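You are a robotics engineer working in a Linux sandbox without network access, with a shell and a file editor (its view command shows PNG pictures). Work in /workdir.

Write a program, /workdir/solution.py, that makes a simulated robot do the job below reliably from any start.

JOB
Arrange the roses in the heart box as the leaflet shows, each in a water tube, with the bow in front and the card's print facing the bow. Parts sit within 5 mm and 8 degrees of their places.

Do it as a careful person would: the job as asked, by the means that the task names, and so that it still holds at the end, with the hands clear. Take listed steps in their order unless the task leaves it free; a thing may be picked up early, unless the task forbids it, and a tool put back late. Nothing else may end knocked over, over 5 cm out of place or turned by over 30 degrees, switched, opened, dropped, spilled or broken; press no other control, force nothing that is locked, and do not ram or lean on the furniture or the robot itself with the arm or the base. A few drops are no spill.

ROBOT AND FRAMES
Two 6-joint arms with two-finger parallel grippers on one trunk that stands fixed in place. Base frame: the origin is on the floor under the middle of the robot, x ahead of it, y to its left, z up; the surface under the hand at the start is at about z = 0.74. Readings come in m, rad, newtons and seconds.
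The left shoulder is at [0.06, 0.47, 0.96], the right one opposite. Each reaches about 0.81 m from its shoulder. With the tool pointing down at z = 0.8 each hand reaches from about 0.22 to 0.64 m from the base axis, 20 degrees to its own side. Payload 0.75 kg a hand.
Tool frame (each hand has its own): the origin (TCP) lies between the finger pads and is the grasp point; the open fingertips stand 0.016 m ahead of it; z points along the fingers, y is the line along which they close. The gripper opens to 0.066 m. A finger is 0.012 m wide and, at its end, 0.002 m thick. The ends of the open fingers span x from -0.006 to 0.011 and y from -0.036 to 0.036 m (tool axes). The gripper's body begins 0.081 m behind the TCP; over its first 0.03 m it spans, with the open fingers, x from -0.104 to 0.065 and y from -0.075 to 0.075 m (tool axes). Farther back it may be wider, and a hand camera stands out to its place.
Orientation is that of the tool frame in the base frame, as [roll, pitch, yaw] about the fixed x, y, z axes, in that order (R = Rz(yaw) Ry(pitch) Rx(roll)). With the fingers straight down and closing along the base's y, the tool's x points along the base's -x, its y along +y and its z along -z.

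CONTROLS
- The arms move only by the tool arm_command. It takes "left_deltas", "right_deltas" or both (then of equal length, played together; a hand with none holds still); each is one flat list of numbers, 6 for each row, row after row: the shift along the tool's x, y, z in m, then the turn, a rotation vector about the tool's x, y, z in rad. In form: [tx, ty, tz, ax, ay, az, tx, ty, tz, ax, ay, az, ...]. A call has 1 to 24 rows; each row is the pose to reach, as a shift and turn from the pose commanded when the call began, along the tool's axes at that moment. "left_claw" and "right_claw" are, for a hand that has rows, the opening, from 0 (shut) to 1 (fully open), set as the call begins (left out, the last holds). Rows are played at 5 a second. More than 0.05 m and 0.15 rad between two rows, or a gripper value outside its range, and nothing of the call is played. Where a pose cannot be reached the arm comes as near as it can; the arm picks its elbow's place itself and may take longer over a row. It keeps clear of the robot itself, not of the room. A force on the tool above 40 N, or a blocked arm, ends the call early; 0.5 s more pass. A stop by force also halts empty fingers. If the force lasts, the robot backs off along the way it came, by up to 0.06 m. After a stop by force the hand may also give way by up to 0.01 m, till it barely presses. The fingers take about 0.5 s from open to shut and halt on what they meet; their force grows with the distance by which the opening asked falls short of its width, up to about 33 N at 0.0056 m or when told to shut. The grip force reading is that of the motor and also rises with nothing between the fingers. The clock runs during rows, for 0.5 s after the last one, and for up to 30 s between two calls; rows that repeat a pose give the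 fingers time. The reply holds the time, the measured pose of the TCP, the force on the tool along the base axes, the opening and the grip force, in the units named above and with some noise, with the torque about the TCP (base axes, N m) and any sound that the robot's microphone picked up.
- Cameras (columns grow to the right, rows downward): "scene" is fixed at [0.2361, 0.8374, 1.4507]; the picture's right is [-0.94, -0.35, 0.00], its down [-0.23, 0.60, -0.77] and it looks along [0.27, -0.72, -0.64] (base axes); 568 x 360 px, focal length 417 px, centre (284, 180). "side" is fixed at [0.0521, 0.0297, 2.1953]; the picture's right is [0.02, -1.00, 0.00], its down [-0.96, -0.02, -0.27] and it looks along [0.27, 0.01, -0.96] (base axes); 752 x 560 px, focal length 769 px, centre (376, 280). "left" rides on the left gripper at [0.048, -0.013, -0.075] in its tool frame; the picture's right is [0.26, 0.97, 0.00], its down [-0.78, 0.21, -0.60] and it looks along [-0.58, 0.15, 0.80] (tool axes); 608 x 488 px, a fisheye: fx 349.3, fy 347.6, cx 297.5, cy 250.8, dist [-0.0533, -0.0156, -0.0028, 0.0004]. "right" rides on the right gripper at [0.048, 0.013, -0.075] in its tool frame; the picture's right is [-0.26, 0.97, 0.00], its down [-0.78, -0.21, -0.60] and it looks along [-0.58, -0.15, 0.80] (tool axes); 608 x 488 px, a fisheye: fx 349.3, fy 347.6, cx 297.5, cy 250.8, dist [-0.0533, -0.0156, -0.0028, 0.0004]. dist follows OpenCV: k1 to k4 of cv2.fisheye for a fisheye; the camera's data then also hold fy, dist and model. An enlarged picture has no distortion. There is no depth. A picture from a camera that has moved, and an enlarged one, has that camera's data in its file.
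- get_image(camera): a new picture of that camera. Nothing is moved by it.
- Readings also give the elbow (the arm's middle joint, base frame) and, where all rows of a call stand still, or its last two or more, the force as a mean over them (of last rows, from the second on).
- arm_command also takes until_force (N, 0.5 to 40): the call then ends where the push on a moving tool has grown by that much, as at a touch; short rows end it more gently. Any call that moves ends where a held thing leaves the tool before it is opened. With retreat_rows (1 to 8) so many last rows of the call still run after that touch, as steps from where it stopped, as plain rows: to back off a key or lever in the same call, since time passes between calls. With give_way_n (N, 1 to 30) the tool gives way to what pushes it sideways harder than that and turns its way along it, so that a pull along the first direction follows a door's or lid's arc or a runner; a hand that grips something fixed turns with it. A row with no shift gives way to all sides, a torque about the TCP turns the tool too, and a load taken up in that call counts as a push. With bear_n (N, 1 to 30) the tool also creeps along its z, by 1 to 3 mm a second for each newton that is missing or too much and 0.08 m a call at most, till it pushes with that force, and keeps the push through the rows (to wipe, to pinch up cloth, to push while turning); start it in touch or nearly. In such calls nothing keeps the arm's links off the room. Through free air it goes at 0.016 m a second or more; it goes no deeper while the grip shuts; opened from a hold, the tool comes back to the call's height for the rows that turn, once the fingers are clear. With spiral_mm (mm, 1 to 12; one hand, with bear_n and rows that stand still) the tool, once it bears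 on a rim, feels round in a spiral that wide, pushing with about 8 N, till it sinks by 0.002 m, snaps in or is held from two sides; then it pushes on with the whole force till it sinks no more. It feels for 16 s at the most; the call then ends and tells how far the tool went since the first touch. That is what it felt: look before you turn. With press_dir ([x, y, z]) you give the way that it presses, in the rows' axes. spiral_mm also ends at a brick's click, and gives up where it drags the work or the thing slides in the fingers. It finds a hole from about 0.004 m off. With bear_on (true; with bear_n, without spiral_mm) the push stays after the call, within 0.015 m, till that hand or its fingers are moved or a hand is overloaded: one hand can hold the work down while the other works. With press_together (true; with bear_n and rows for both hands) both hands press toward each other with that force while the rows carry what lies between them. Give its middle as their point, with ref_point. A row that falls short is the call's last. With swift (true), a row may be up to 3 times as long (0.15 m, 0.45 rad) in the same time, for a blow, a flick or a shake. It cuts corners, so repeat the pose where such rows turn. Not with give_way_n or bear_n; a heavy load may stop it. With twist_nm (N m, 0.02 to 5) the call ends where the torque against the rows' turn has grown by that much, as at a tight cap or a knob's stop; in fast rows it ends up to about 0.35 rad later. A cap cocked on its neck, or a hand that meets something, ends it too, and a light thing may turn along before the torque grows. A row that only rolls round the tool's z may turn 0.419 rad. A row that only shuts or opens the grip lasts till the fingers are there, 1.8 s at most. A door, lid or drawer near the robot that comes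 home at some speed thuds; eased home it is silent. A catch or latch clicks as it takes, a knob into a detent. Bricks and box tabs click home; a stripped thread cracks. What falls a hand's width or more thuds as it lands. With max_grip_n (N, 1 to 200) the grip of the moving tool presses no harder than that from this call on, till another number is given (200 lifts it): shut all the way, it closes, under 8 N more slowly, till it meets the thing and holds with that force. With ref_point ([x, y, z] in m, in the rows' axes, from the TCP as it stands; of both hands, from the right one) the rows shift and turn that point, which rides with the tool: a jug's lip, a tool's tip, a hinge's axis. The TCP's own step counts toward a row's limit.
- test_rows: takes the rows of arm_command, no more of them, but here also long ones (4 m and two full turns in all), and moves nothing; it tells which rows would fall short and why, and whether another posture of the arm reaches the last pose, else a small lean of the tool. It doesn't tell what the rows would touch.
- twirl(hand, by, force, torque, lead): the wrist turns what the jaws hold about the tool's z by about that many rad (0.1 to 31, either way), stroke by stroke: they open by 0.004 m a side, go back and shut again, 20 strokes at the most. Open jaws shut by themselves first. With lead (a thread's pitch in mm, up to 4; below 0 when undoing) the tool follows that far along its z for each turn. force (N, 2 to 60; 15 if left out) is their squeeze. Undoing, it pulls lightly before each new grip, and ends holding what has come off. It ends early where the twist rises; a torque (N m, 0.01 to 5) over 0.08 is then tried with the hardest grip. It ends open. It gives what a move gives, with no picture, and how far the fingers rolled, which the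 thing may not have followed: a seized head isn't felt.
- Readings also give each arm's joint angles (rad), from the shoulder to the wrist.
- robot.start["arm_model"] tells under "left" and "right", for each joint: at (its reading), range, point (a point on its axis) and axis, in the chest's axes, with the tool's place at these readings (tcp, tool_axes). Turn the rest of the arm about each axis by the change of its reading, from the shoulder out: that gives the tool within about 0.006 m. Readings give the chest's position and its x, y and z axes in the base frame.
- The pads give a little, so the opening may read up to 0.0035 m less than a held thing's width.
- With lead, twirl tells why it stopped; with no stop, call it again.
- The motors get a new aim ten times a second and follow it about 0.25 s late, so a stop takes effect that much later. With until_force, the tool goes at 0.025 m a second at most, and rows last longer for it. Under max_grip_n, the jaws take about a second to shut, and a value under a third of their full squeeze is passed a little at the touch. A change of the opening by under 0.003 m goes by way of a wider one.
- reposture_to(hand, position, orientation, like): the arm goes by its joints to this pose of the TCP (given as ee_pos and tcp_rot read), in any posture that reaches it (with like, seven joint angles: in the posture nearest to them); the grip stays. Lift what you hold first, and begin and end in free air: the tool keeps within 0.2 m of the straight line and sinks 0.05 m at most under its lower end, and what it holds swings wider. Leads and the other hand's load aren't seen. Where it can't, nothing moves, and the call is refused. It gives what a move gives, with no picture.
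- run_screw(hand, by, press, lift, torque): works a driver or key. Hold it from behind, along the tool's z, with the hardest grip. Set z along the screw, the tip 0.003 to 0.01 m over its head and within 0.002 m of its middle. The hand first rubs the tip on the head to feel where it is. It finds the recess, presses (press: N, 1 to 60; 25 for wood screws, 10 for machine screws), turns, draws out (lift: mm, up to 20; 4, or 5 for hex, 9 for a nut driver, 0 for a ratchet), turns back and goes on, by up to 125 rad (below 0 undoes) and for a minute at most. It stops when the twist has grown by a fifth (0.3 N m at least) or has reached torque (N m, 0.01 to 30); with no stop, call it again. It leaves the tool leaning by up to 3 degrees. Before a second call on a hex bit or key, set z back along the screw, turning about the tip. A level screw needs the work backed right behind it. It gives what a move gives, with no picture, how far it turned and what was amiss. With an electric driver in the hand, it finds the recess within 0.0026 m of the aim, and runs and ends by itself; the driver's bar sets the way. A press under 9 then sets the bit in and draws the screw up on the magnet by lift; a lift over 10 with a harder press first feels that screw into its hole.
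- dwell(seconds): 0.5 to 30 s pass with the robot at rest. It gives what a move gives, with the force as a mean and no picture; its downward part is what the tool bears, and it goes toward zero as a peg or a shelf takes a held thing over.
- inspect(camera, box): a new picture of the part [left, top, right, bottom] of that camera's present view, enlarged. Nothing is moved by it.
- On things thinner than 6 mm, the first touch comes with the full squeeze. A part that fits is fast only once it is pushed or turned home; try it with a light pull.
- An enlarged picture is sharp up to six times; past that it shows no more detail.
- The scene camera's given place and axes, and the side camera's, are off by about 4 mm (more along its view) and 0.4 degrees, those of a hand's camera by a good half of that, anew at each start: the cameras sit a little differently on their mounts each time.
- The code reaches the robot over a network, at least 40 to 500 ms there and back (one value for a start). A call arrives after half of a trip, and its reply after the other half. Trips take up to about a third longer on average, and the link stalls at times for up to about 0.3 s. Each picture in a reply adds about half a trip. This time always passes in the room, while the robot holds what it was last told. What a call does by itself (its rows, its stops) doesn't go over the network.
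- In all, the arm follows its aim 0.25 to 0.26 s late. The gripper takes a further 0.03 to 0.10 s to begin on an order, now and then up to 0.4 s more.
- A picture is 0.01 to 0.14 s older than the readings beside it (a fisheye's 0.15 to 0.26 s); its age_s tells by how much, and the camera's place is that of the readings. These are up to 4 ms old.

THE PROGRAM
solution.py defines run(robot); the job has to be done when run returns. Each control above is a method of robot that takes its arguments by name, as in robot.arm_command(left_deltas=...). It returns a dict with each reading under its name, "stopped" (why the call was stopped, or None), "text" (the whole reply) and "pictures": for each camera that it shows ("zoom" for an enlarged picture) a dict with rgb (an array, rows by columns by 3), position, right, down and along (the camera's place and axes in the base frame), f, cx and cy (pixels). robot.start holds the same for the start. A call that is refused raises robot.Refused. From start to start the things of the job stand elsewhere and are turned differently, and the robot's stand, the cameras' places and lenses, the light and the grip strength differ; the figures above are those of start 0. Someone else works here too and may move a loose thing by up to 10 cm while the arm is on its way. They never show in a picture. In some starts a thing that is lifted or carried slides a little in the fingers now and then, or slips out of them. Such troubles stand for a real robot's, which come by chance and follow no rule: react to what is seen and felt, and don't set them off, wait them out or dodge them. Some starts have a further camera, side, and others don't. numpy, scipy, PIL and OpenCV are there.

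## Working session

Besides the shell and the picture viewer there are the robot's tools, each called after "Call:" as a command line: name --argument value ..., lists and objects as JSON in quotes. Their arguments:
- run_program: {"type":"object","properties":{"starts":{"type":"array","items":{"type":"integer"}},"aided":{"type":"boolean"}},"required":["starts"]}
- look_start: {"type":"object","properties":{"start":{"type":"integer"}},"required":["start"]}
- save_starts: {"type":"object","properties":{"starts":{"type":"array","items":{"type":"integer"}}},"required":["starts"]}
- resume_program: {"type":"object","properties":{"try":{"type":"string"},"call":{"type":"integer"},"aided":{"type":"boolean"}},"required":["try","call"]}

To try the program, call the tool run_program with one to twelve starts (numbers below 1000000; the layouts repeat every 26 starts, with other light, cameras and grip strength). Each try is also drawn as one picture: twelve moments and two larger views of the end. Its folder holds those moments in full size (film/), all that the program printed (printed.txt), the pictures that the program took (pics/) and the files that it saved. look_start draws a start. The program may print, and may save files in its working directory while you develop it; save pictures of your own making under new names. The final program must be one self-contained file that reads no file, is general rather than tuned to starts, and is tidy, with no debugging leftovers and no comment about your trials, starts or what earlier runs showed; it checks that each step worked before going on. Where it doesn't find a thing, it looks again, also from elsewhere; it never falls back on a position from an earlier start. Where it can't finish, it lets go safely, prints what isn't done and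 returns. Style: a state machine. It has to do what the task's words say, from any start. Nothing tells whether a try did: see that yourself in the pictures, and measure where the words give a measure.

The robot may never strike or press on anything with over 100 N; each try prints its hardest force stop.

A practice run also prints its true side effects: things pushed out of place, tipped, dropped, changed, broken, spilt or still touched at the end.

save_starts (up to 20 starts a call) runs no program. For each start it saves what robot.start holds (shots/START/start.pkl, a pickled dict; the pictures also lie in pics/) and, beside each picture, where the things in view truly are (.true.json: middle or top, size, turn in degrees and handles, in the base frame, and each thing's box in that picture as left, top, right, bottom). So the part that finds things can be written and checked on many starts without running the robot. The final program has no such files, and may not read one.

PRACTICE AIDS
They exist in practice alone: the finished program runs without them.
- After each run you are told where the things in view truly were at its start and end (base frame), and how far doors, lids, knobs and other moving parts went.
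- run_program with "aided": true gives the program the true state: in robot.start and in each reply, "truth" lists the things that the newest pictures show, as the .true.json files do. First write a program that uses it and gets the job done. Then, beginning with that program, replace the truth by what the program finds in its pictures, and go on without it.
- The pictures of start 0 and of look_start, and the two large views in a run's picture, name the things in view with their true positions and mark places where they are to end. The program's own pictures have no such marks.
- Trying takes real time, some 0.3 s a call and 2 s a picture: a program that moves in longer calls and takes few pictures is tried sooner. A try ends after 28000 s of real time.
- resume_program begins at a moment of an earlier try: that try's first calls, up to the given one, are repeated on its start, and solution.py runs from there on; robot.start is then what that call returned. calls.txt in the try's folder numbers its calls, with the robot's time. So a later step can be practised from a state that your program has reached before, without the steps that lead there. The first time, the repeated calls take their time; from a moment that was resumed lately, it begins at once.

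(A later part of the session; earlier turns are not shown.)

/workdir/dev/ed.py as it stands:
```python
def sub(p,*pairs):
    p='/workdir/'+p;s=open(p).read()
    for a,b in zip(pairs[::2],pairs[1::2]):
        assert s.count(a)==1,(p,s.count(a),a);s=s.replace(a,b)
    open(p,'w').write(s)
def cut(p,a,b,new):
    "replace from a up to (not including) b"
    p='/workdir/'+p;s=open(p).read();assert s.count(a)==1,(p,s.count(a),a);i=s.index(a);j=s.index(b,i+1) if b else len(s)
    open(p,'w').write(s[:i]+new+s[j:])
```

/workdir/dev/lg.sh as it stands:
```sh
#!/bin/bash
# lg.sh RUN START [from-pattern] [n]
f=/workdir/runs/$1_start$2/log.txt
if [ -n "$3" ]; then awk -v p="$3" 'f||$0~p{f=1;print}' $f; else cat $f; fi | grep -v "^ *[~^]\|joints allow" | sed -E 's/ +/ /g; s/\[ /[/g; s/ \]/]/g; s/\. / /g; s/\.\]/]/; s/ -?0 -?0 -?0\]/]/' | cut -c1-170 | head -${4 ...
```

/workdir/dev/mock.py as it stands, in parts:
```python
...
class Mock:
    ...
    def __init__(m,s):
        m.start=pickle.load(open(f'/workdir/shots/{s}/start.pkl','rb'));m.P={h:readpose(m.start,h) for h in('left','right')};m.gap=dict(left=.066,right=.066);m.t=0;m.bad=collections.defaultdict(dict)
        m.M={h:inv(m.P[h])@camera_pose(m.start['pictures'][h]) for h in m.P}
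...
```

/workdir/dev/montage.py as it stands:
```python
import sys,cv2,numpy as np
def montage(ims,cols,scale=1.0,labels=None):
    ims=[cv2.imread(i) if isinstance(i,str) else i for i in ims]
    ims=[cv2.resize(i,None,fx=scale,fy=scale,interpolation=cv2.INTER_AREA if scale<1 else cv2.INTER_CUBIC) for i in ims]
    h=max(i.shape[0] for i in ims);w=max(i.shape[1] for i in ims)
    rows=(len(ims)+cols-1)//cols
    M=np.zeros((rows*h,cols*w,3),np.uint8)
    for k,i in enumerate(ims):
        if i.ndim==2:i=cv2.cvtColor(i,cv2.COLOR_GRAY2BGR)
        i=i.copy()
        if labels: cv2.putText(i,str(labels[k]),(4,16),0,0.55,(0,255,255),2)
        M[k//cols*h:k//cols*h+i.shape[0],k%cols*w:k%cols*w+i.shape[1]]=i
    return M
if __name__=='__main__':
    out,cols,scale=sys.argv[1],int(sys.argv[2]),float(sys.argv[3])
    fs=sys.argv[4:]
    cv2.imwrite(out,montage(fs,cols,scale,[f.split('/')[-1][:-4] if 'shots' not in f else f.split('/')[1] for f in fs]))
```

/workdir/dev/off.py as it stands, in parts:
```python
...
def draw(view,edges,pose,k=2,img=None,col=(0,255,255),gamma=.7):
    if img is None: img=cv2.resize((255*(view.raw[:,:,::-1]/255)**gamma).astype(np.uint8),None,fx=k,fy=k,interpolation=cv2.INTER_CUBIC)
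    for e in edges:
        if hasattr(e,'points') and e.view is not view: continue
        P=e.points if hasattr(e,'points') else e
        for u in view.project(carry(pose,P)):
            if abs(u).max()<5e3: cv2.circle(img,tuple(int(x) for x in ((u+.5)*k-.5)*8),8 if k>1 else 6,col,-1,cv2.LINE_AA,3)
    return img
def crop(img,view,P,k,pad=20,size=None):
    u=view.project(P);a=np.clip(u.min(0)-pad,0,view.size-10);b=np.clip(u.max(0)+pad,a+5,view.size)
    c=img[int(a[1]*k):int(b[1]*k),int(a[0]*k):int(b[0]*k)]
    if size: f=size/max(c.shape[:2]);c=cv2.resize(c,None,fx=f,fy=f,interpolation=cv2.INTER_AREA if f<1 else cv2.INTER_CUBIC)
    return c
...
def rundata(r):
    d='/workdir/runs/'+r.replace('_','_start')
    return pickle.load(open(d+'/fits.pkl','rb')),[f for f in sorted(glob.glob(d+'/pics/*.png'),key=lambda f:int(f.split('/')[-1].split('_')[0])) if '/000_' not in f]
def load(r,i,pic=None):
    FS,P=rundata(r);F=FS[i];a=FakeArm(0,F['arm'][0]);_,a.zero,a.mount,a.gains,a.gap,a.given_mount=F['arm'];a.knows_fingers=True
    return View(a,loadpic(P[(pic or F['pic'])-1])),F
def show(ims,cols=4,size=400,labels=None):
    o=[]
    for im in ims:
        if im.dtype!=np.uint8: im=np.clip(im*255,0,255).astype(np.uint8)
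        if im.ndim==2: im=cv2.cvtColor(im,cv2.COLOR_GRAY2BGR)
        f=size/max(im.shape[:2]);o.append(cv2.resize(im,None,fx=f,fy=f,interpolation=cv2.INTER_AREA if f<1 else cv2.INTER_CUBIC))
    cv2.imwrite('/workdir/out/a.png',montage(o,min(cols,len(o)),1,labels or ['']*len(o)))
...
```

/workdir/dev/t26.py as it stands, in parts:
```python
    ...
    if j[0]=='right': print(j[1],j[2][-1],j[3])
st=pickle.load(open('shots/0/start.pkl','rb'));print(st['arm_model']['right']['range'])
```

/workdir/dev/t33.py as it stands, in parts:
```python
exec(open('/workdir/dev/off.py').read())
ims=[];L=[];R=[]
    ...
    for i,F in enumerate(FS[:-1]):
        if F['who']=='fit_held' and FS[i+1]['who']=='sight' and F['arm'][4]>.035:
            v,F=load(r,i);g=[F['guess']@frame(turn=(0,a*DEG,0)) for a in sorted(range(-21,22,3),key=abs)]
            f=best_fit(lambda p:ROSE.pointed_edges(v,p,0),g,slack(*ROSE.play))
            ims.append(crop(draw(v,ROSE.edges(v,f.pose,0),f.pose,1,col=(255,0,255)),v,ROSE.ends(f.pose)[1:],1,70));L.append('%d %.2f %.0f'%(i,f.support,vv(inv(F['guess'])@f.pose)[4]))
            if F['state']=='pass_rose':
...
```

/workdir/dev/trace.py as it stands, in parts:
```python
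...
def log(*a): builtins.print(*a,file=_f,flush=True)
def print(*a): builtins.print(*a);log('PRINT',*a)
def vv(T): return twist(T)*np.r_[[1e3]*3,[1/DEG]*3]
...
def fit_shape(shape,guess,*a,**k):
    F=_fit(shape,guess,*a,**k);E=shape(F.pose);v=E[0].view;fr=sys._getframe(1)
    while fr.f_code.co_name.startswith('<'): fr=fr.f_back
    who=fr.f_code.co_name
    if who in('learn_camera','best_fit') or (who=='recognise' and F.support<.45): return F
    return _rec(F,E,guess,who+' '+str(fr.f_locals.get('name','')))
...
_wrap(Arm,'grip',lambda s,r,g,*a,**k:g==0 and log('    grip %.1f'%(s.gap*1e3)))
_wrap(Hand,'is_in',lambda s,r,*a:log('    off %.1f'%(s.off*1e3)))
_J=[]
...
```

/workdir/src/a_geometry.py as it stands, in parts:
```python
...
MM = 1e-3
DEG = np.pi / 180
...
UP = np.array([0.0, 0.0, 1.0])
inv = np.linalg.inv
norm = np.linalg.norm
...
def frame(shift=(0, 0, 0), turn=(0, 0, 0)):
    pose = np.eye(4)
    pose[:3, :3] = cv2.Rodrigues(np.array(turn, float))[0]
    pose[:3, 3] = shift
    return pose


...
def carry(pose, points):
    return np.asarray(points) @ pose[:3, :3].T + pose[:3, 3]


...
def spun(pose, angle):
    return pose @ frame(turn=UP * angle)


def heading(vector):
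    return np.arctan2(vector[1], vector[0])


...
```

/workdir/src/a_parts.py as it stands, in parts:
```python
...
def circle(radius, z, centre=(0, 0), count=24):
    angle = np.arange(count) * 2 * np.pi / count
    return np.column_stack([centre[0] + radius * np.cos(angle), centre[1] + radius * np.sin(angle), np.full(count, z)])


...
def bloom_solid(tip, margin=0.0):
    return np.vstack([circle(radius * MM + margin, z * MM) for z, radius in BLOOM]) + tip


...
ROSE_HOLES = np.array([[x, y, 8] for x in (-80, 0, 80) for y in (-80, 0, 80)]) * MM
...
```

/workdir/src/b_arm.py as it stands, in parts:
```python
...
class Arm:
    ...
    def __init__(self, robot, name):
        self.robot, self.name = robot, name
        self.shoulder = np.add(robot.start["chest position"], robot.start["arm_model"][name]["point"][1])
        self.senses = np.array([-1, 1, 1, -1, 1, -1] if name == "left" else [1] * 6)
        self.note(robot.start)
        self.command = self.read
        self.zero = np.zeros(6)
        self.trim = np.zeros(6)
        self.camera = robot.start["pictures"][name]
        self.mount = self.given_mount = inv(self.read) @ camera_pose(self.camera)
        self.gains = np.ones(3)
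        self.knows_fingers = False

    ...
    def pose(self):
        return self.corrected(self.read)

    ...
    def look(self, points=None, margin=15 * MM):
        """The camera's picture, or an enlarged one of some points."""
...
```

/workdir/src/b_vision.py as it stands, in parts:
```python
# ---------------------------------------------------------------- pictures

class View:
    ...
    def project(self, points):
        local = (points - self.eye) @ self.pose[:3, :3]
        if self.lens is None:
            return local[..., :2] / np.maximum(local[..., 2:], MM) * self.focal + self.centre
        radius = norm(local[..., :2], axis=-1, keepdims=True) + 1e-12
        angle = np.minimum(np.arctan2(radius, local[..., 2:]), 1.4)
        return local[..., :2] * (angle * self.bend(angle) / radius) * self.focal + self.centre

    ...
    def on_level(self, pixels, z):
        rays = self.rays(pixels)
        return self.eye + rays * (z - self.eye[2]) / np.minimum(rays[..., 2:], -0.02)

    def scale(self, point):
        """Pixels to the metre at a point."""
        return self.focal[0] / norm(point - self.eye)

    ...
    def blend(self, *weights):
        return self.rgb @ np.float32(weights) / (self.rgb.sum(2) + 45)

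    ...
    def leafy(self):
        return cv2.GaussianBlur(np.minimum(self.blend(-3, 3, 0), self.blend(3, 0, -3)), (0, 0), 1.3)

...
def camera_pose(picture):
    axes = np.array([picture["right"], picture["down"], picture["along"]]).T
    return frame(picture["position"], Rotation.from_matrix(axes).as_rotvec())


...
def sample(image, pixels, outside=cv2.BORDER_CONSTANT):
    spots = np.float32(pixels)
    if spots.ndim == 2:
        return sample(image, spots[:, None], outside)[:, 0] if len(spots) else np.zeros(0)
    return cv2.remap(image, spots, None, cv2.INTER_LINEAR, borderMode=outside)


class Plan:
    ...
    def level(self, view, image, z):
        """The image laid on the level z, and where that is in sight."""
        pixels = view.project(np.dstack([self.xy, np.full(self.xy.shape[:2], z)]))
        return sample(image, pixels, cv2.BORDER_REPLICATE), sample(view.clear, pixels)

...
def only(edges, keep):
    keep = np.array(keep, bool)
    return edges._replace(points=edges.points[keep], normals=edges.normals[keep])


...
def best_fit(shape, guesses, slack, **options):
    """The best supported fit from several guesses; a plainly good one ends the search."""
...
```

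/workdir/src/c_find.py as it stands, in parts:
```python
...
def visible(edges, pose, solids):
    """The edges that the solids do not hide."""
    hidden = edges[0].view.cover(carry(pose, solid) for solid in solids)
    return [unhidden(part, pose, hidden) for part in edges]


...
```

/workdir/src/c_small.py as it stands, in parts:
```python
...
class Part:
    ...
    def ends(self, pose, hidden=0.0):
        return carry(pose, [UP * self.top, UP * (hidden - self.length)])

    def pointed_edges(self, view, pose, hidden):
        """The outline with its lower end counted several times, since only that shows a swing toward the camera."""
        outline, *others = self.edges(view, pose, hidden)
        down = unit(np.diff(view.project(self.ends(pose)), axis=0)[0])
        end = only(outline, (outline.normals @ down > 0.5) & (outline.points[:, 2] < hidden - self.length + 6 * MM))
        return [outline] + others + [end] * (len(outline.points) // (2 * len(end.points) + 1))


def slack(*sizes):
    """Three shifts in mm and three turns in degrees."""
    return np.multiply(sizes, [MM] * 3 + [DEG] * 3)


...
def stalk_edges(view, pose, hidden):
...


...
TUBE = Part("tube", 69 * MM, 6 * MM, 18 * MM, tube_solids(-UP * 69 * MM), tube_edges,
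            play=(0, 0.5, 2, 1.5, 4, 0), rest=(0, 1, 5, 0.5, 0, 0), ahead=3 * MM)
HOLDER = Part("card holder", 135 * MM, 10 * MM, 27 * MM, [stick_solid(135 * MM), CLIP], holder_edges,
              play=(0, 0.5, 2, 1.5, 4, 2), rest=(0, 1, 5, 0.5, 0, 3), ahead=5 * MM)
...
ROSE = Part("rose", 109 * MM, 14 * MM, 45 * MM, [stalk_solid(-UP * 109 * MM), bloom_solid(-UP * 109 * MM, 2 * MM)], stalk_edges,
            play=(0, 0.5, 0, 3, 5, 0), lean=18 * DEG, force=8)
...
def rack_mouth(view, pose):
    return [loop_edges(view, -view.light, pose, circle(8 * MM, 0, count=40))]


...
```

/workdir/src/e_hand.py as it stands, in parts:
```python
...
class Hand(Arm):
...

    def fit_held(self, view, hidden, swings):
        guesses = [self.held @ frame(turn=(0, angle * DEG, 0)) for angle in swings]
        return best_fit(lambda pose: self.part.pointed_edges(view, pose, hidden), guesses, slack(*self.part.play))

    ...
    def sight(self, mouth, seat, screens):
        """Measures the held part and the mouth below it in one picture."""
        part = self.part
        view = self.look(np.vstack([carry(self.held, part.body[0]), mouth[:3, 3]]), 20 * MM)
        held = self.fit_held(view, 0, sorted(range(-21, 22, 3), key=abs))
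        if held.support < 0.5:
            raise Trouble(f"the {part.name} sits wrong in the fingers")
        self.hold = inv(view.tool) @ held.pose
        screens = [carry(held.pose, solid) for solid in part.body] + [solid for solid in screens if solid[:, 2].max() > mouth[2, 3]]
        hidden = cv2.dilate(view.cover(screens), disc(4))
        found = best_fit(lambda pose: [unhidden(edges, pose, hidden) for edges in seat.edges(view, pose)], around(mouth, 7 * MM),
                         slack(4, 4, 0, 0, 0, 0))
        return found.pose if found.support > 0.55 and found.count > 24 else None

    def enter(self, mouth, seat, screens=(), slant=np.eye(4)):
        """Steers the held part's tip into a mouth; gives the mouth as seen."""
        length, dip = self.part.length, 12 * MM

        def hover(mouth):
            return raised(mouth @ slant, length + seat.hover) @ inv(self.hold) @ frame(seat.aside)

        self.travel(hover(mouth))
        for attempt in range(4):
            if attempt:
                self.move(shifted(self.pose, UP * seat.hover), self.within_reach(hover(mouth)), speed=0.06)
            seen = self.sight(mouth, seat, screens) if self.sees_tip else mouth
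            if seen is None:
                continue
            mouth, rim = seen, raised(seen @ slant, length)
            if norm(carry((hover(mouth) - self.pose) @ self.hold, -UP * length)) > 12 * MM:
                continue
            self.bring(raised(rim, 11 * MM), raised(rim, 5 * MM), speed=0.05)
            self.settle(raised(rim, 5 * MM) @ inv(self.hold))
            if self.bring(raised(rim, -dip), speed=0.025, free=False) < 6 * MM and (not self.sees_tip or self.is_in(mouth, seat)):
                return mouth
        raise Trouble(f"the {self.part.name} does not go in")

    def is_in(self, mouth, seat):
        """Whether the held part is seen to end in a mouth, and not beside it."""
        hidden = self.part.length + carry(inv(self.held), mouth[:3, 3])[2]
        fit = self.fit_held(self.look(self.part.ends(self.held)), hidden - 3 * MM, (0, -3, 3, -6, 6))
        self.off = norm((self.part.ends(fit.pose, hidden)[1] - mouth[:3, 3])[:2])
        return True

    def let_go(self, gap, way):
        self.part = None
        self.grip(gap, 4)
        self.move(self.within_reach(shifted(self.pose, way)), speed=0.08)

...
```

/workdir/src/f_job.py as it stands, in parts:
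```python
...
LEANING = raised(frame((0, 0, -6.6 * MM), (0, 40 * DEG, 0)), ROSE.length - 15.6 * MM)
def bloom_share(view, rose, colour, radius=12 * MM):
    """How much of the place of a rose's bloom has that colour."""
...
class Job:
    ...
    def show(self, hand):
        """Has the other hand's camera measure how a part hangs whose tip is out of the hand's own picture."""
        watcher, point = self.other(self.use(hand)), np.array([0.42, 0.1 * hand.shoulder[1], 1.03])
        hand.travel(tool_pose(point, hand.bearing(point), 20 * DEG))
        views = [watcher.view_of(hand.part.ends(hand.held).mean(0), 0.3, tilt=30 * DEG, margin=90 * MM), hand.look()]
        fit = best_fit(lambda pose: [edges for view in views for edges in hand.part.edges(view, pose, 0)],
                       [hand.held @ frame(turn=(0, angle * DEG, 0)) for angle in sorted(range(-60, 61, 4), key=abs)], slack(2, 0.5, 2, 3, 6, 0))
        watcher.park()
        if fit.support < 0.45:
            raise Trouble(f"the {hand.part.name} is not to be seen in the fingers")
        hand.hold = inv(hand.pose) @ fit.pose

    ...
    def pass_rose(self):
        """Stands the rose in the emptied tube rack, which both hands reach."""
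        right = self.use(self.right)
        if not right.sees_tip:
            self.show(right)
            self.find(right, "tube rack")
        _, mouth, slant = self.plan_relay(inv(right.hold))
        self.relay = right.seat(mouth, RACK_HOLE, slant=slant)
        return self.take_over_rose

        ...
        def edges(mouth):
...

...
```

View /workdir/out/a.png

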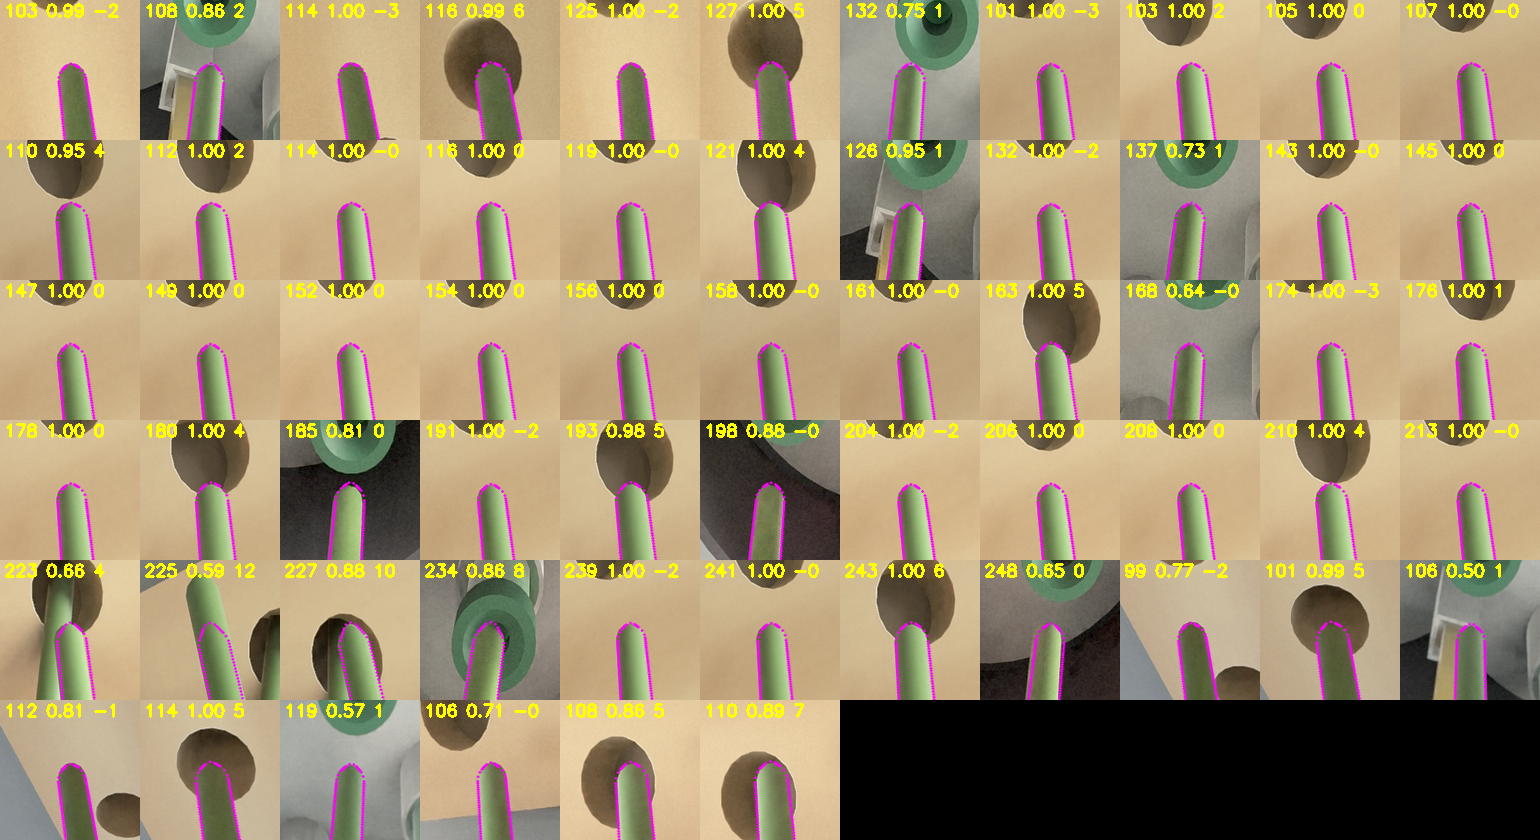

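```bash
cd /workdir; python3 - <<'E'
exec(open('dev/ed.py').read())
sub('src/b_vision.py','self.blend(-3, 3, 0), self.blend(3, 0, -3)','self.blend(-4.5, 4.5, 0), self.blend(4.5, 0, -4.5)')
sub('src/c_small.py','circle(8 * MM, 0, count=40)','circle(8.5 * MM, 0, count=40)')
E
cat > dev/t34.py <<'E'
exec(open('/workdir/dev/off.py').read())
ims=[];L=[];R={}
for r in sys.argv[1:]:
    FS,_=rundata(r)
    for i,F in enumerate(FS[:-1]):
        if F['who']=='fit_held' and FS[i+1]['who']!='sight' and FS[i-1]['who']=='sight':
            g=F['arm'][4];part=ROSE if g>.035 else HOLDER if g>.023 else TUBE;mouth=FS[i-1]['pose']
            v,F=load(r,i);G=[F['guess']@frame(turn=(0,a*DEG,0)) for a in sorted(range(-30,31,3),key=abs)]
            hidden=part.length+carry(inv(F['guess']),mouth[:3,3])[2]
            f=best_fit(lambda p:part.pointed_edges(v,p,hidden-.003),G,slack(*part.play))
            off=norm(v.on_level(v.project(part.ends(f.pose,hidden)[1]),mouth[2,3])-mouth[:3,3])*1e3
            R.setdefault((part.name,F['state']),[]).append('%.1f/%.2f'%(off,f.support))
            if part is not TUBE: ims.append(crop(draw(v,part.edges(v,f.pose,hidden-.003),f.pose,1,col=(255,0,255)),v,mouth[None,:3,3],1,90));L.append('%d %.2f %.0f'%(i,f.support,off))
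for k,v in R.items(): print(k,*v)
show(ims,10,150,L)
E
python3 dev/t34.py 016_26 016_28 016_34 016_38 016_42
```

```text
('tube', 'set_part') 0.8/0.74 0.6/0.72 1.3/0.70 2.0/0.70 0.2/0.75 0.6/0.75 1.6/0.79 1.1/0.85 1.8/0.72 1.4/0.75 0.2/0.82 0.5/0.79 0.3/0.86 0.7/0.77 1.5/0.77 1.3/0.67 0.8/0.69 1.8/0.77 0.8/0.76 1.2/0.68 0.7/0.87 0.8/0.79 1.2/0.81 1.5/0.71 2.2/0.62 1.4/0.74 1.1/0.72 1.3/0.83 1.4/0.87 0.8/0.83 2.2/0.85 0.8/0.66 2.1/0.71 1.9/0.72 1.8/0.62 1.8/0.72 0.3/0.76 0.9/0.68 1.4/0.70 1.3/0.60
('card holder', 'set_part') 0.2/0.82 1.3/0.67 0.5/0.82 1.1/0.75 1.3/0.72
('rose', 'pass_rose') 2.9/0.84 24.0/0.98 3.1/0.84 2.8/0.95 1.1/0.89 0.5/0.88 2.8/0.85 3.1/0.86 1.7/0.86 0.7/0.84 2.6/0.86 2.8/0.86 0.4/0.81
('rose', 'set_part') 1.0/0.93 0.3/0.99 1.4/0.91 0.8/0.92 0.9/0.75 1.3/0.85 1.3/0.82 2.7/0.56 1.0/0.70 1.5/0.87
```

View /workdir/out/a.png

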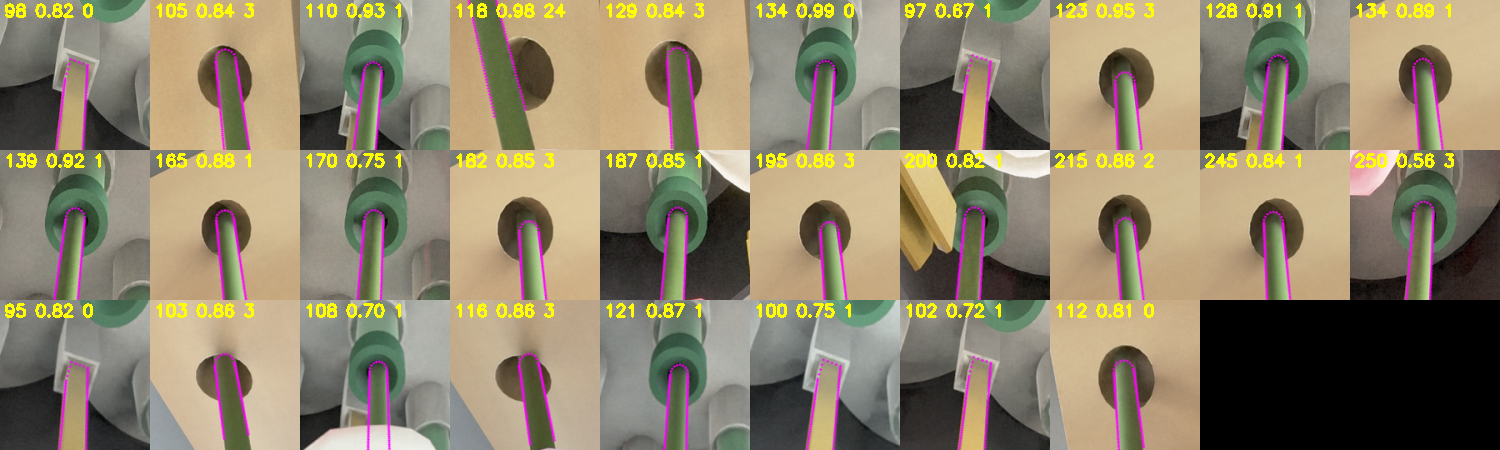

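```bash
cd /workdir; python3 - <<'E'
exec(open('dev/ed.py').read())
cut('src/e_hand.py','    def fit_held(','        return best_fit(lambda pose: self.part.pointed','''    def swings(self, widest):
        """The held part as it may have swung between the fingers."""
        return [self.held @ frame(turn=(0, angle * DEG, 0)) for angle in sorted(range(-widest, widest + 1, 3), key=abs)]

    def fit_held(self, view, hidden):
''')
sub('src/e_hand.py','hidden), guesses, slack(*self.part.play))','hidden), self.swings(30), slack(*self.part.play))','self.fit_held(view, 0, sorted(range(-21, 22, 3), key=abs))','self.fit_held(view, 0)','self.is_in(mouth, seat)','self.is_in(mouth)')
cut('src/e_hand.py','    def is_in(','    def let_go','''    def is_in(self, mouth):
        """Whether the held part is seen to end in a mouth, and not beside it."""
        hidden = self.part.length + carry(inv(self.held), mouth[:3, 3])[2]
        view = self.look(self.part.ends(self.held), 30 * MM)
        end = self.part.ends(self.fit_held(view, hidden - 3 * MM).pose, hidden)[1]
        return norm(view.on_level(view.project(end), mouth[2, 3]) - mouth[:3, 3]) < 5.5 * MM

''')
sub('src/f_job.py','''0)],
                       [hand.held @ frame(turn=(0, angle * DEG, 0)) for angle in sorted(range(-60, 61, 4), key=abs)], slack''','''0)], hand.swings(60), slack''')
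sub('dev/trace.py',"log('    off %.1f'%(s.off*1e3))","r or log('    NOT IN')")
E
cat > dev/t35.py <<'E'
exec(open('/workdir/dev/off.py').read())
ims=[];L=[];R={}
for r in sys.argv[1:]:
    FS,_=rundata(r)
    for i,F in enumerate(FS[:-1]):
        if F['who'].startswith('take_over') and not FS[i-1]['who'].startswith('take_over'):
            v,F=load(r,i);views=[v]
            def edges(mouth,LE=LEANING):
                stalks = [part._replace(points=carry(LE, part.points)) for view in views for part in stalk_edges(view, mouth @ LE, 26 * MM)]
                return stalks + [part for view in views for part in visible(rack_mouth(view, mouth), mouth, [carry(LE, solid) for solid in ROSE.body])]
            f=best_fit(edges, [spun(F['guess'], angle * DEG) for angle in sorted(range(-180, 180, 15), key=abs)], slack(3, 3, 0, 0, 1, 15))
            s='%s %d %.2f %d %s'%(r,i,f.support,f.count,vv(inv(F['guess'])@f.pose)[[0,1,4,5]].round(1))
            ims.append(crop(draw(v,edges(f.pose),f.pose,1,col=(255,0,255)),v,ROSE.ends(f.pose@LEANING),1,20));L.append('%d %.2f'%(i,f.support))
            if FS[i+1]['who'].startswith('take_over') and FS[i+1]['pic']==F['pic']:
                v=load(r,i,F['pic']+1)[0];views.append(v)
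                m=fit_shape(lambda p:[e for w in views for e in visible(rack_mouth(w,p),p,[carry(LEANING,b) for b in ROSE.body])],level(f.pose,f.pose[2,3]),slack(3,3,3,0,0,0))
                g=fit_shape(lambda p:[only(e,e.points[:,2]>-.081) for w in views for e in stalk_edges(w,p,.026)],f.pose@LEANING,slack(9,9,0,6,6,0))
                loc=inv(m.pose)@g.pose;ax=loc[:3,2];cr=loc[:3,3]-ax*loc[2,3]/ax[2]
                s+=' | hole %.2f %s stalk %.2f lean %.1f az %.1f cross %s'%(m.support,((m.pose-f.pose)[:3,3]*1e3).round(1),g.support,np.arccos(ax[2])/DEG,heading(ax)/DEG,(cr[:2]*1e3).round(1))
                ims.append(crop(draw(v,stalk_edges(v,g.pose,.026)+[bloom_solid(-UP*ROSE.length)],g.pose,1,col=(255,0,255)),v,ROSE.ends(f.pose@LEANING),1,20));L.append('')
            print(s)
show(ims,8,190,L)
E
python3 dev/t35.py 016_26 016_28 016_34 016_42; grep -h "TRUTH short" runs/016*/log.txt | grep -v "0.815\]" | cut -c15-
```

```text
016_26 106 0.97 115 [ 1.2  1.6  1.8 -2.9] | hole 0.78 [0.9 4.2 3.7] stalk 0.96 lean 42.1 az 3.2 cross [6.  0.2]
016_26 119 0.27 142 [  0.9   1.9   0.3 130.9]
016_26 130 0.94 112 [ 1.3  1.9  2.3 -6.3] | hole 0.74 [1.4 3.6 2.9] stalk 0.73 lean 43.2 az 6.7 cross [6.  0.6]
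016_28 124 0.86 125 [ 0.9  0.9 -0.5  0.6] | hole 0.84 [ 0.2 -1.   1. ] stalk 1.00 lean 39.8 az -0.7 cross [ 6.6 -0.1]
016_28 135 0.91 124 [ 1.3 -1.5 -0.3  6.8] | hole 0.75 [0.4 1.  1.4] stalk 0.99 lean 44.8 az -6.6 cross [ 6.4 -0.7]
016_28 166 0.85 125 [ 1.   0.9 -0.6  1.1] | hole 0.84 [ 0.1 -0.4  0.3] stalk 0.94 lean 38.8 az 0.4 cross [ 6.2 -0.2]
016_28 183 0.86 125 [ 1.2  0.7 -0.6  0.7] | hole 0.78 [-0.2 -0.4  0. ] stalk 0.70 lean 39.7 az -0.8 cross [ 6.6 -0.4]
016_28 196 0.86 123 [ 0.3  1.4 -0.6  1.1] | hole 0.78 [ 0.4 -1.7  0.2] stalk 0.88 lean 39.1 az -0.2 cross [ 5.9 -0.1]
016_28 216 0.86 126 [ 0.3 -0.  -0.4  0.3] | hole 0.66 [ 0.1 -0.9  1.2] stalk 0.97 lean 37.5 az 3.2 cross [6.  0.5]
016_28 232 0.85 119 [-1.5 -0.4  0.3 13.7] | hole 0.72 [0.3 1.7 0.9] stalk 1.00 lean 53.1 az -12.7 cross [ 6.  -1.1]
016_28 246 0.85 128 [ 1.6  0.7 -0.4 -0.1] | hole 0.81 [-0.1  0.   0.3] stalk 0.98 lean 38.4 az 1.7 cross [ 6.5 -0.3]
016_34 104 0.90 133 [-0.6  0.5  0.  -0.1] | hole 0.94 [ 0.3  0.5 -0.2] stalk 0.71 lean 40.1 az -0.0 cross [6.4 0.1]
016_34 117 0.93 130 [-1.   0.4  0.  -0.3] | hole 0.98 [ 0.3  0.3 -0. ] stalk 0.98 lean 39.5 az 0.2 cross [ 6.4 -0.1]
016_34 127 0.86 131 [-0.8  1.6 -0.1 -0.2] | hole 0.85 [0.2 0.4 0.3] stalk 0.67 lean 38.7 az 0.2 cross [6.9 0. ]
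016_42 113 0.07 126 [-2.  -0.2 -0.1 22.4]
white rose [0.313, -0.019, 0.797] 112.0 42
pink rose [0.304, -0.117, 0.014] 73.0 79
pink rose [0.313, -0.019, 0.797] 83.0 43
white rose [0.244, 0.104, 0.942] 118.0 0
white rose [0.279, 0.073, 0.796] 44.0 39
pink rose [0.282, 0.07, 0.797] -98.0 45
pink rose [0.244, 0.1, 0.95] 64.0 0
pink rose [0.279, 0.073, 0.797] -11.0 39
red rose [0.279, 0.073, 0.797] 113.0 39
red rose [0.245, 0.103, 0.948] -31.0 1
red rose [0.282, 0.071, 0.796] -99.0 44
red rose [0.287, 0.067, 0.793] -105.0 54
white rose [0.374, 0.134, 0.797] 96.0 39
pink rose [0.374, 0.134, 0.797] -32.0 39
pink rose [0.329, 0.083, 0.797] 173.0 39
white rose [0.218, 0.039, 0.798] -179.0 37
```

View /workdir/out/a.png

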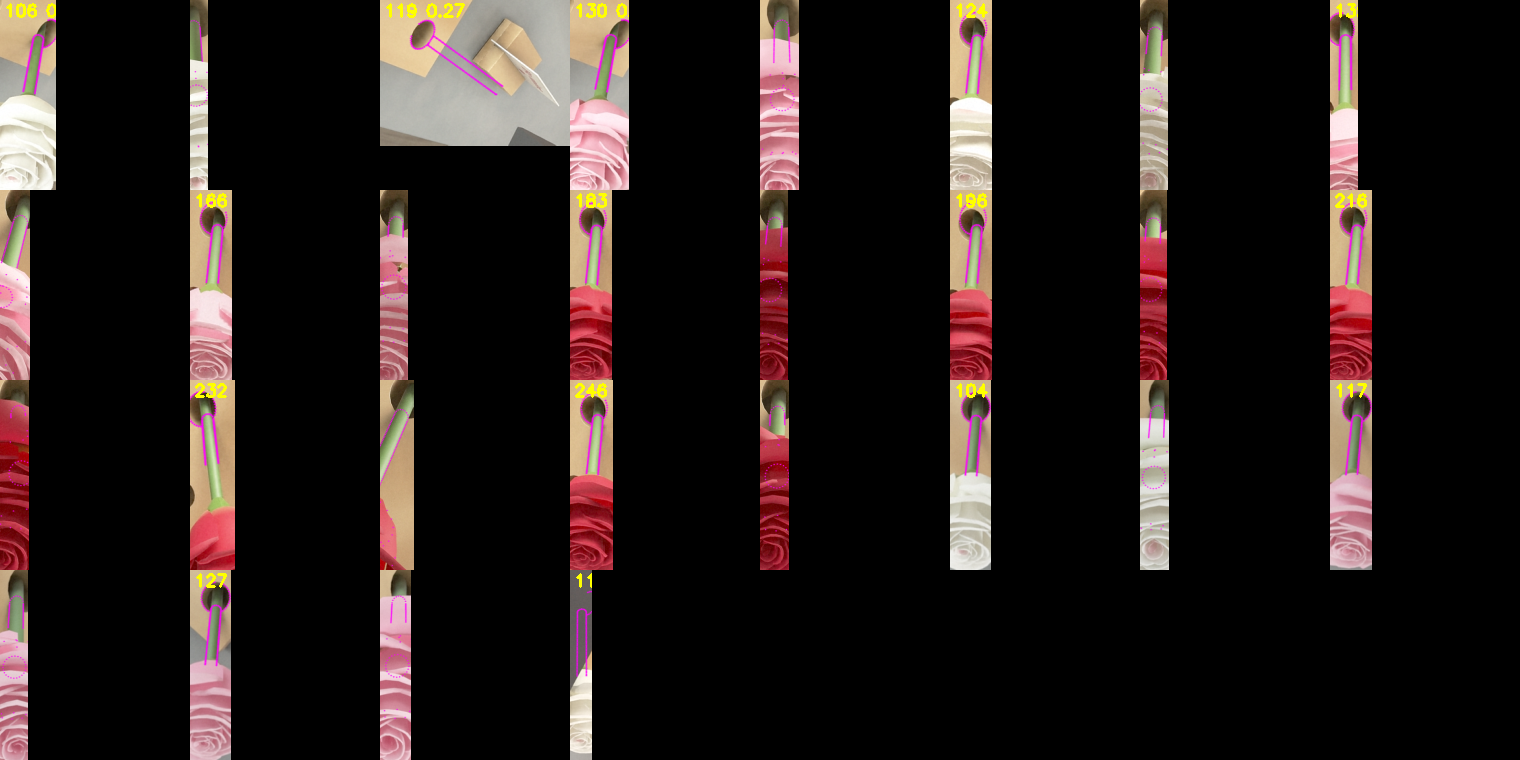

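```bash
cd /workdir; dev/lg.sh 016 42 "STATE pass_rose" 32 | cut -c1-100; dev/lg.sh 016 38 "STATE check_part the card" 7; grep -h -A3 "check_part the card" runs/016*/log.txt | grep height_over | sed -E 's/ +/ /g'; python3 dev/fits.py 016_42:113,111 016_38:101,102 -w -s 400 -c 4
```

```text
STATE pass_rose rose 1 (white) t=400 call 234 cpu 21
 fit#106 fit_held sup 0.74 n 165 [-0 0.5 0 0.4 -5.4 0]
 fit#107 sight sup 0.50 n 40 [0.9 -4.4 0]
 fit#108 fit_held sup 0.71 n 158 [0 -0.8 0 -0.5 -2.1 -0]
 fit#109 sight sup 0.50 n 40 [0.4 -4.7 0]
 fit#110 fit_held sup 0.72 n 166 [-0 0 0 0.1 3.3 -0]
 fit#111 sight sup 0.65 n 31 [0.7 -4.6 0]
 settle [0.4 -0.2 -1.3 -0 0.2 -0.1]
 move right enter [-0.6 -0.1 -0.1 -0 0.1 0.1] gap 45.2
 fit#112 fit_held sup 0.66 n 152 [0 -0.2 0 -0.2 0.5 0]
 off 0.4
 move right seat [0.3 -0.5 0.4 -0.1 -0 0.3] gap 45.2
 TRUTH short white rose [0.218, 0.039, 0.798] -179.0 37
STATE take_over_rose rose 1 (white) t=425 call 249 cpu 22
 fit#113 take_over_rose sup 0.04 n 129 [-1.2 0.1 0 0 -0.1 23.1]
 TROUBLE the rose does not stand in the tube rack
STATE recover rose 1 (white) t=436 call 253 cpu 23
 move left recover [0.2 0.5 1.3 -0.1 0 0] gap 66.1
 fit#114 recognise box sup 0.70 n 164 [3.3 -1.3 -1.9 0 0 0.1]
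STATE take_rose rose 1 (white) t=446 call 261 cpu 23
 fit#115 recognise rose rack sup 1.00 n 63 [0.3 -0.2 -1.4 0 0 0.6]
 fit#116 bloom white sup 1.00 n 0 [-0 0 0]
 settle [0 -0.3 -0 0 -0.1 0.1]
 grip 0.0
 TROUBLE the fingers missed the rose
STATE recover rose 1 (white) t=465 call 269 cpu 24
 move right recover [0.3 -0.5 -0.1 -0 0 -0.3] gap 63.5
 fit#117 recognise box sup 0.67 n 165 [2.2 0.7 -1.2 0 0 -0.4]
STATE take_rose rose 1 (white) t=477 call 278 cpu 24
 fit#118 recognise rose rack sup 1.00 n 63 [-0.1 0.3 -1.6 0 0 0.4]
 fit#119 bloom white sup 1.00 n 0 [0 0 0]
 settle [0.6 -0.1 -0 -0.1 -0.1 0.1]
STATE check_part the card holder t=338 call 240 cpu 21
 fit#101 height_over sup 0.71 n 178 [0 2.1 6 -0.7 0 0.6]
 move left press [-1.2 0 -4.6 0.2 0.4 -0.1] gap 12.5
 move left seated [2.5 -0.2 6.9 0.1 -0.9 -0.2] gap 0.0
 fit#102 height_over sup 0.73 n 179 [0 -0.2 4.5 0.3 -0 -0.7]
 move left press [-2.2 -0.7 -4 -0.2 0.7 -0.1] gap 24.0
 move left seated [3.3 0.7 7.1 0.1 -0.8 -0.1] gap 0.0
 fit#99 height_over sup 0.77 n 177 [ 0. 0. 4.7 -0.1 0. -3.6]
 fit#100 height_over sup 0.73 n 177 [ 0. 2.3 3. -0.5 -0. 0.4]
 fit#98 height_over sup 0.69 n 174 [ 0. 1.2 2.3 -0. 0. -0.4]
 fit#96 height_over sup 0.56 n 169 [ 0. -0.1 0.8 0.1 -0. 0.4]
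 fit#101 height_over sup 0.71 n 178 [ 0. 2.1 6. -0.7 0. 0.6]
 fit#103 height_over sup 0.68 n 172 [-0. -1.2 0.7 1.1 0. 0.4]
```

View /workdir/out/a.png

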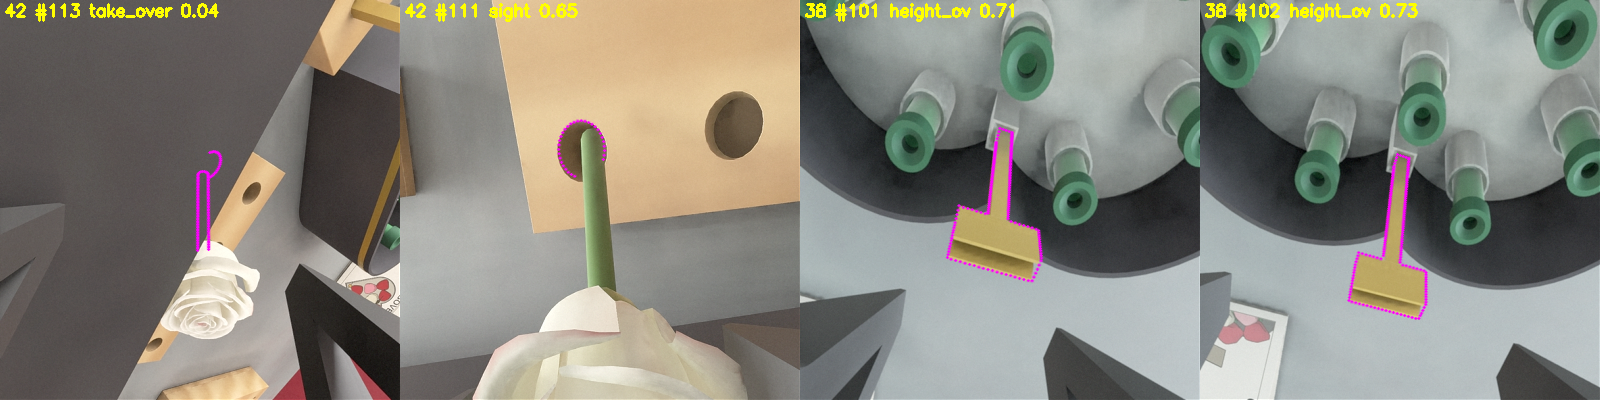

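```bash
cd /workdir; grep -h "TRUTH" runs/016*/log.txt | grep -v "rose\|tube\|box"; ls runs/016_start42/film; python3 - <<'E'
exec(open('/workdir/dev/off.py').read())
fs=sorted(glob.glob('runs/016_start42/film/*'));v,F=load('016_42',116)
show([cv2.imread(f) for f in fs[-5:]]+[v.raw[:,:,::-1]],3,520)
E
```

```text
00_0s.png
01_27s.png
02_56s.png
03_82s.png
04_105s.png
05_134s.png
06_181s.png
07_223s.png
08_279s.png
09_348s.png
10_431s.png
11_528s.png
```

View /workdir/out/a.png

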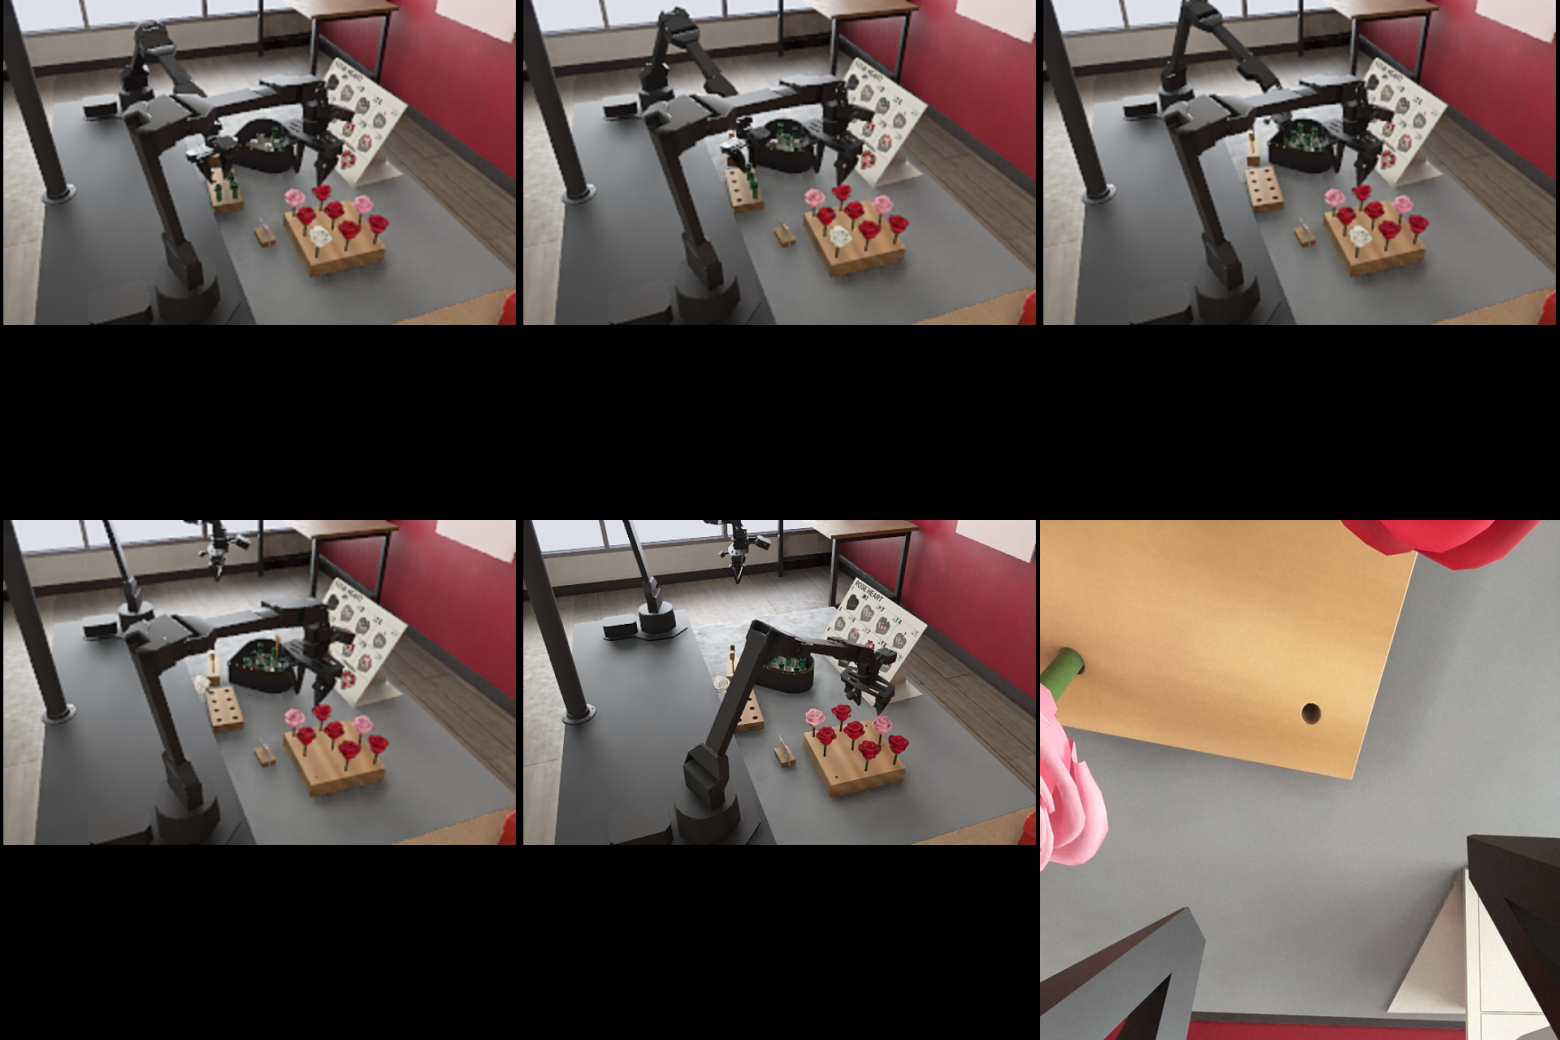

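```bash
cd /workdir; python3 - <<'E'
exec(open('/workdir/dev/off.py').read())
v,F=load('016_42',113);k=v.size[0]/400
for z in (.80,.82,.83,.84): print(z,v.on_level(np.array([[335,5],[105,395]])*k,z).round(3)[:,:2].tolist())
for s in (0,16):
  st=pickle.load(open(f'shots/{s}/start.pkl','rb'));print(st['arm_model']['left']['point'][:2],list(st['pictures']))
p=pickle.load(open('shots/0/start.pkl','rb'))['pictures'];ims=[]
for c in('scene','side'):
    q=p[c];C=camera_pose(q);im=cv2.resize(q['rgb'][:,:,::-1],None,fx=2,fy=2)
    for y in np.arange(-.6,.61,.04):
        l=carry(inv(C),[.17,y,.833]);u=l[:2]/l[2]*q['f']+[q['cx'],q['cy']];cv2.circle(im,tuple(int(x*2) for x in u),3,(0,0,255),-1)
    ims.append(im)
show(ims,2,600)
rows=[]
for d in sorted(glob.glob('runs/01[1246]_*/fits.pkl')):
    r=d.split('/')[1].replace('start','');FS,_=rundata(r)
    idx=[i for i,F in enumerate(FS) if F['who']=='recognise rose rack' and F['support']>.9 and len(F.get('arm',()))==6]
    for i in idx[-1:]+[j for j in idx if FS[j].get('state')=='take_rose'][:1]:
        v,F=load(r,i);rack=level(F['pose'])
        for h in carry(rack,ROSE_HOLES+UP*ROSE.length):
            if bloom_share(v,frame(h),'white')>.3:
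                px=v.project(np.vstack([circle(.012*s,.007) for s in(.4,.75,1)])+h);s=v.scale(h)*MM
                tex=abs(cv2.GaussianBlur(v.light,(0,0),.5*s)-cv2.GaussianBlur(v.light,(0,0),2*s))
                rows.append('%s %.2f L%.0f y%.2f t%.3f'%(r,bloom_share(v,frame(h),'white'),np.median(sample(v.rgb,px)),np.median(sample(v.yellow,px)),np.median(sample(tex,px))))
print(' | '.join(rows))
E
```

```text
0.8 [[0.221, 0.142], [0.203, -0.103]]
0.82 [[0.195, 0.135], [0.18, -0.07]]
0.83 [[0.181, 0.131], [0.168, -0.054]]
0.84 [[0.168, 0.128], [0.156, -0.037]]
[[0.06, 0.47, -0.048], [0.06, 0.47, 0.0]] ['scene', 'right', 'left', 'side']
[[0.06, 0.47, -0.048], [0.06, 0.47, 0.0]] ['scene', 'right', 'left', 'side']
011_0 1.00 L173 y0.10 t0.059 | 011_0 1.00 L208 y0.03 t0.003 | 011_11 1.00 L212 y0.03 t0.019 | 011_11 1.00 L115 y0.02 t0.014 | 011_12 1.00 L191 y0.09 t0.038 | 011_12 1.00 L104 y-0.01 t0.004 | 011_19 1.00 L190 y0.09 t0.040 | 011_2 1.00 L200 y0.08 t0.051 | 011_2 1.00 L134 y0.01 t0.018 | 012_0 1.00 L170 y0.11 t0.055 | 012_0 1.00 L208 y0.03 t0.003 | 012_2 1.00 L198 y0.09 t0.043 | 012_2 1.00 L136 y0.01 t0.021 | 014_0 1.00 L176 y0.08 t0.042 | 014_0 1.00 L183 y0.05 t0.022 | 014_19 1.00 L206 y0.09 t0.027 | 014_19 0.72 L149 y0.07 t0.053 | 014_2 0.99 L201 y0.09 t0.041 | 014_2 1.00 L140 y0.00 t0.004 | 014_8 0.81 L157 y0.03 t0.018 | 014_8 1.00 L158 y0.05 t0.035 | 014_8 0.90 L158 y0.02 t0.014 | 016_26 0.67 L128 y0.04 t0.009 | 016_26 1.00 L123 y-0.01 t0.006 | 016_26 1.00 L200 y0.01 t0.012 | 016_26 1.00 L197 y0.05 t0.027 | 016_26 1.00 L226 y0.01 t0.004 | 016_28 0.65 L101 y0.03 t0.006 | 016_28 0.68 L105 y0.02 t0.005 | 016_28 1.00 L117 y-0.00 t0.003 | 016_28 1.00 L148 y0.01 t0.002 | 016_28 1.00 L151 y-0.00 t0.002 | 016_28 0.97 L172 y0.08 t0.034 | 016_28 1.00 L136 y-0.01 t0.002 | 016_34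 1.00 L124 y-0.01 t0.003 | 016_34 1.00 L136 y0.08 t0.030 | 016_34 0.92 L182 y0.05 t0.012 | 016_34 1.00 L173 y0.07 t0.037 | 016_34 0.99 L182 y0.04 t0.010 | 016_37 1.00 L242 y0.05 t0.012 | 016_37 1.00 L192 y0.04 t0.016 | 016_38 0.97 L222 y0.07 t0.030 | 016_38 1.00 L141 y-0.02 t0.002 | 016_42 0.42 L106 y0.43 t0.008 | 016_42 1.00 L153 y-0.01 t0.003 | 016_42 0.99 L196 y0.08 t0.020 | 016_42 1.00 L150 y-0.01 t0.003
```

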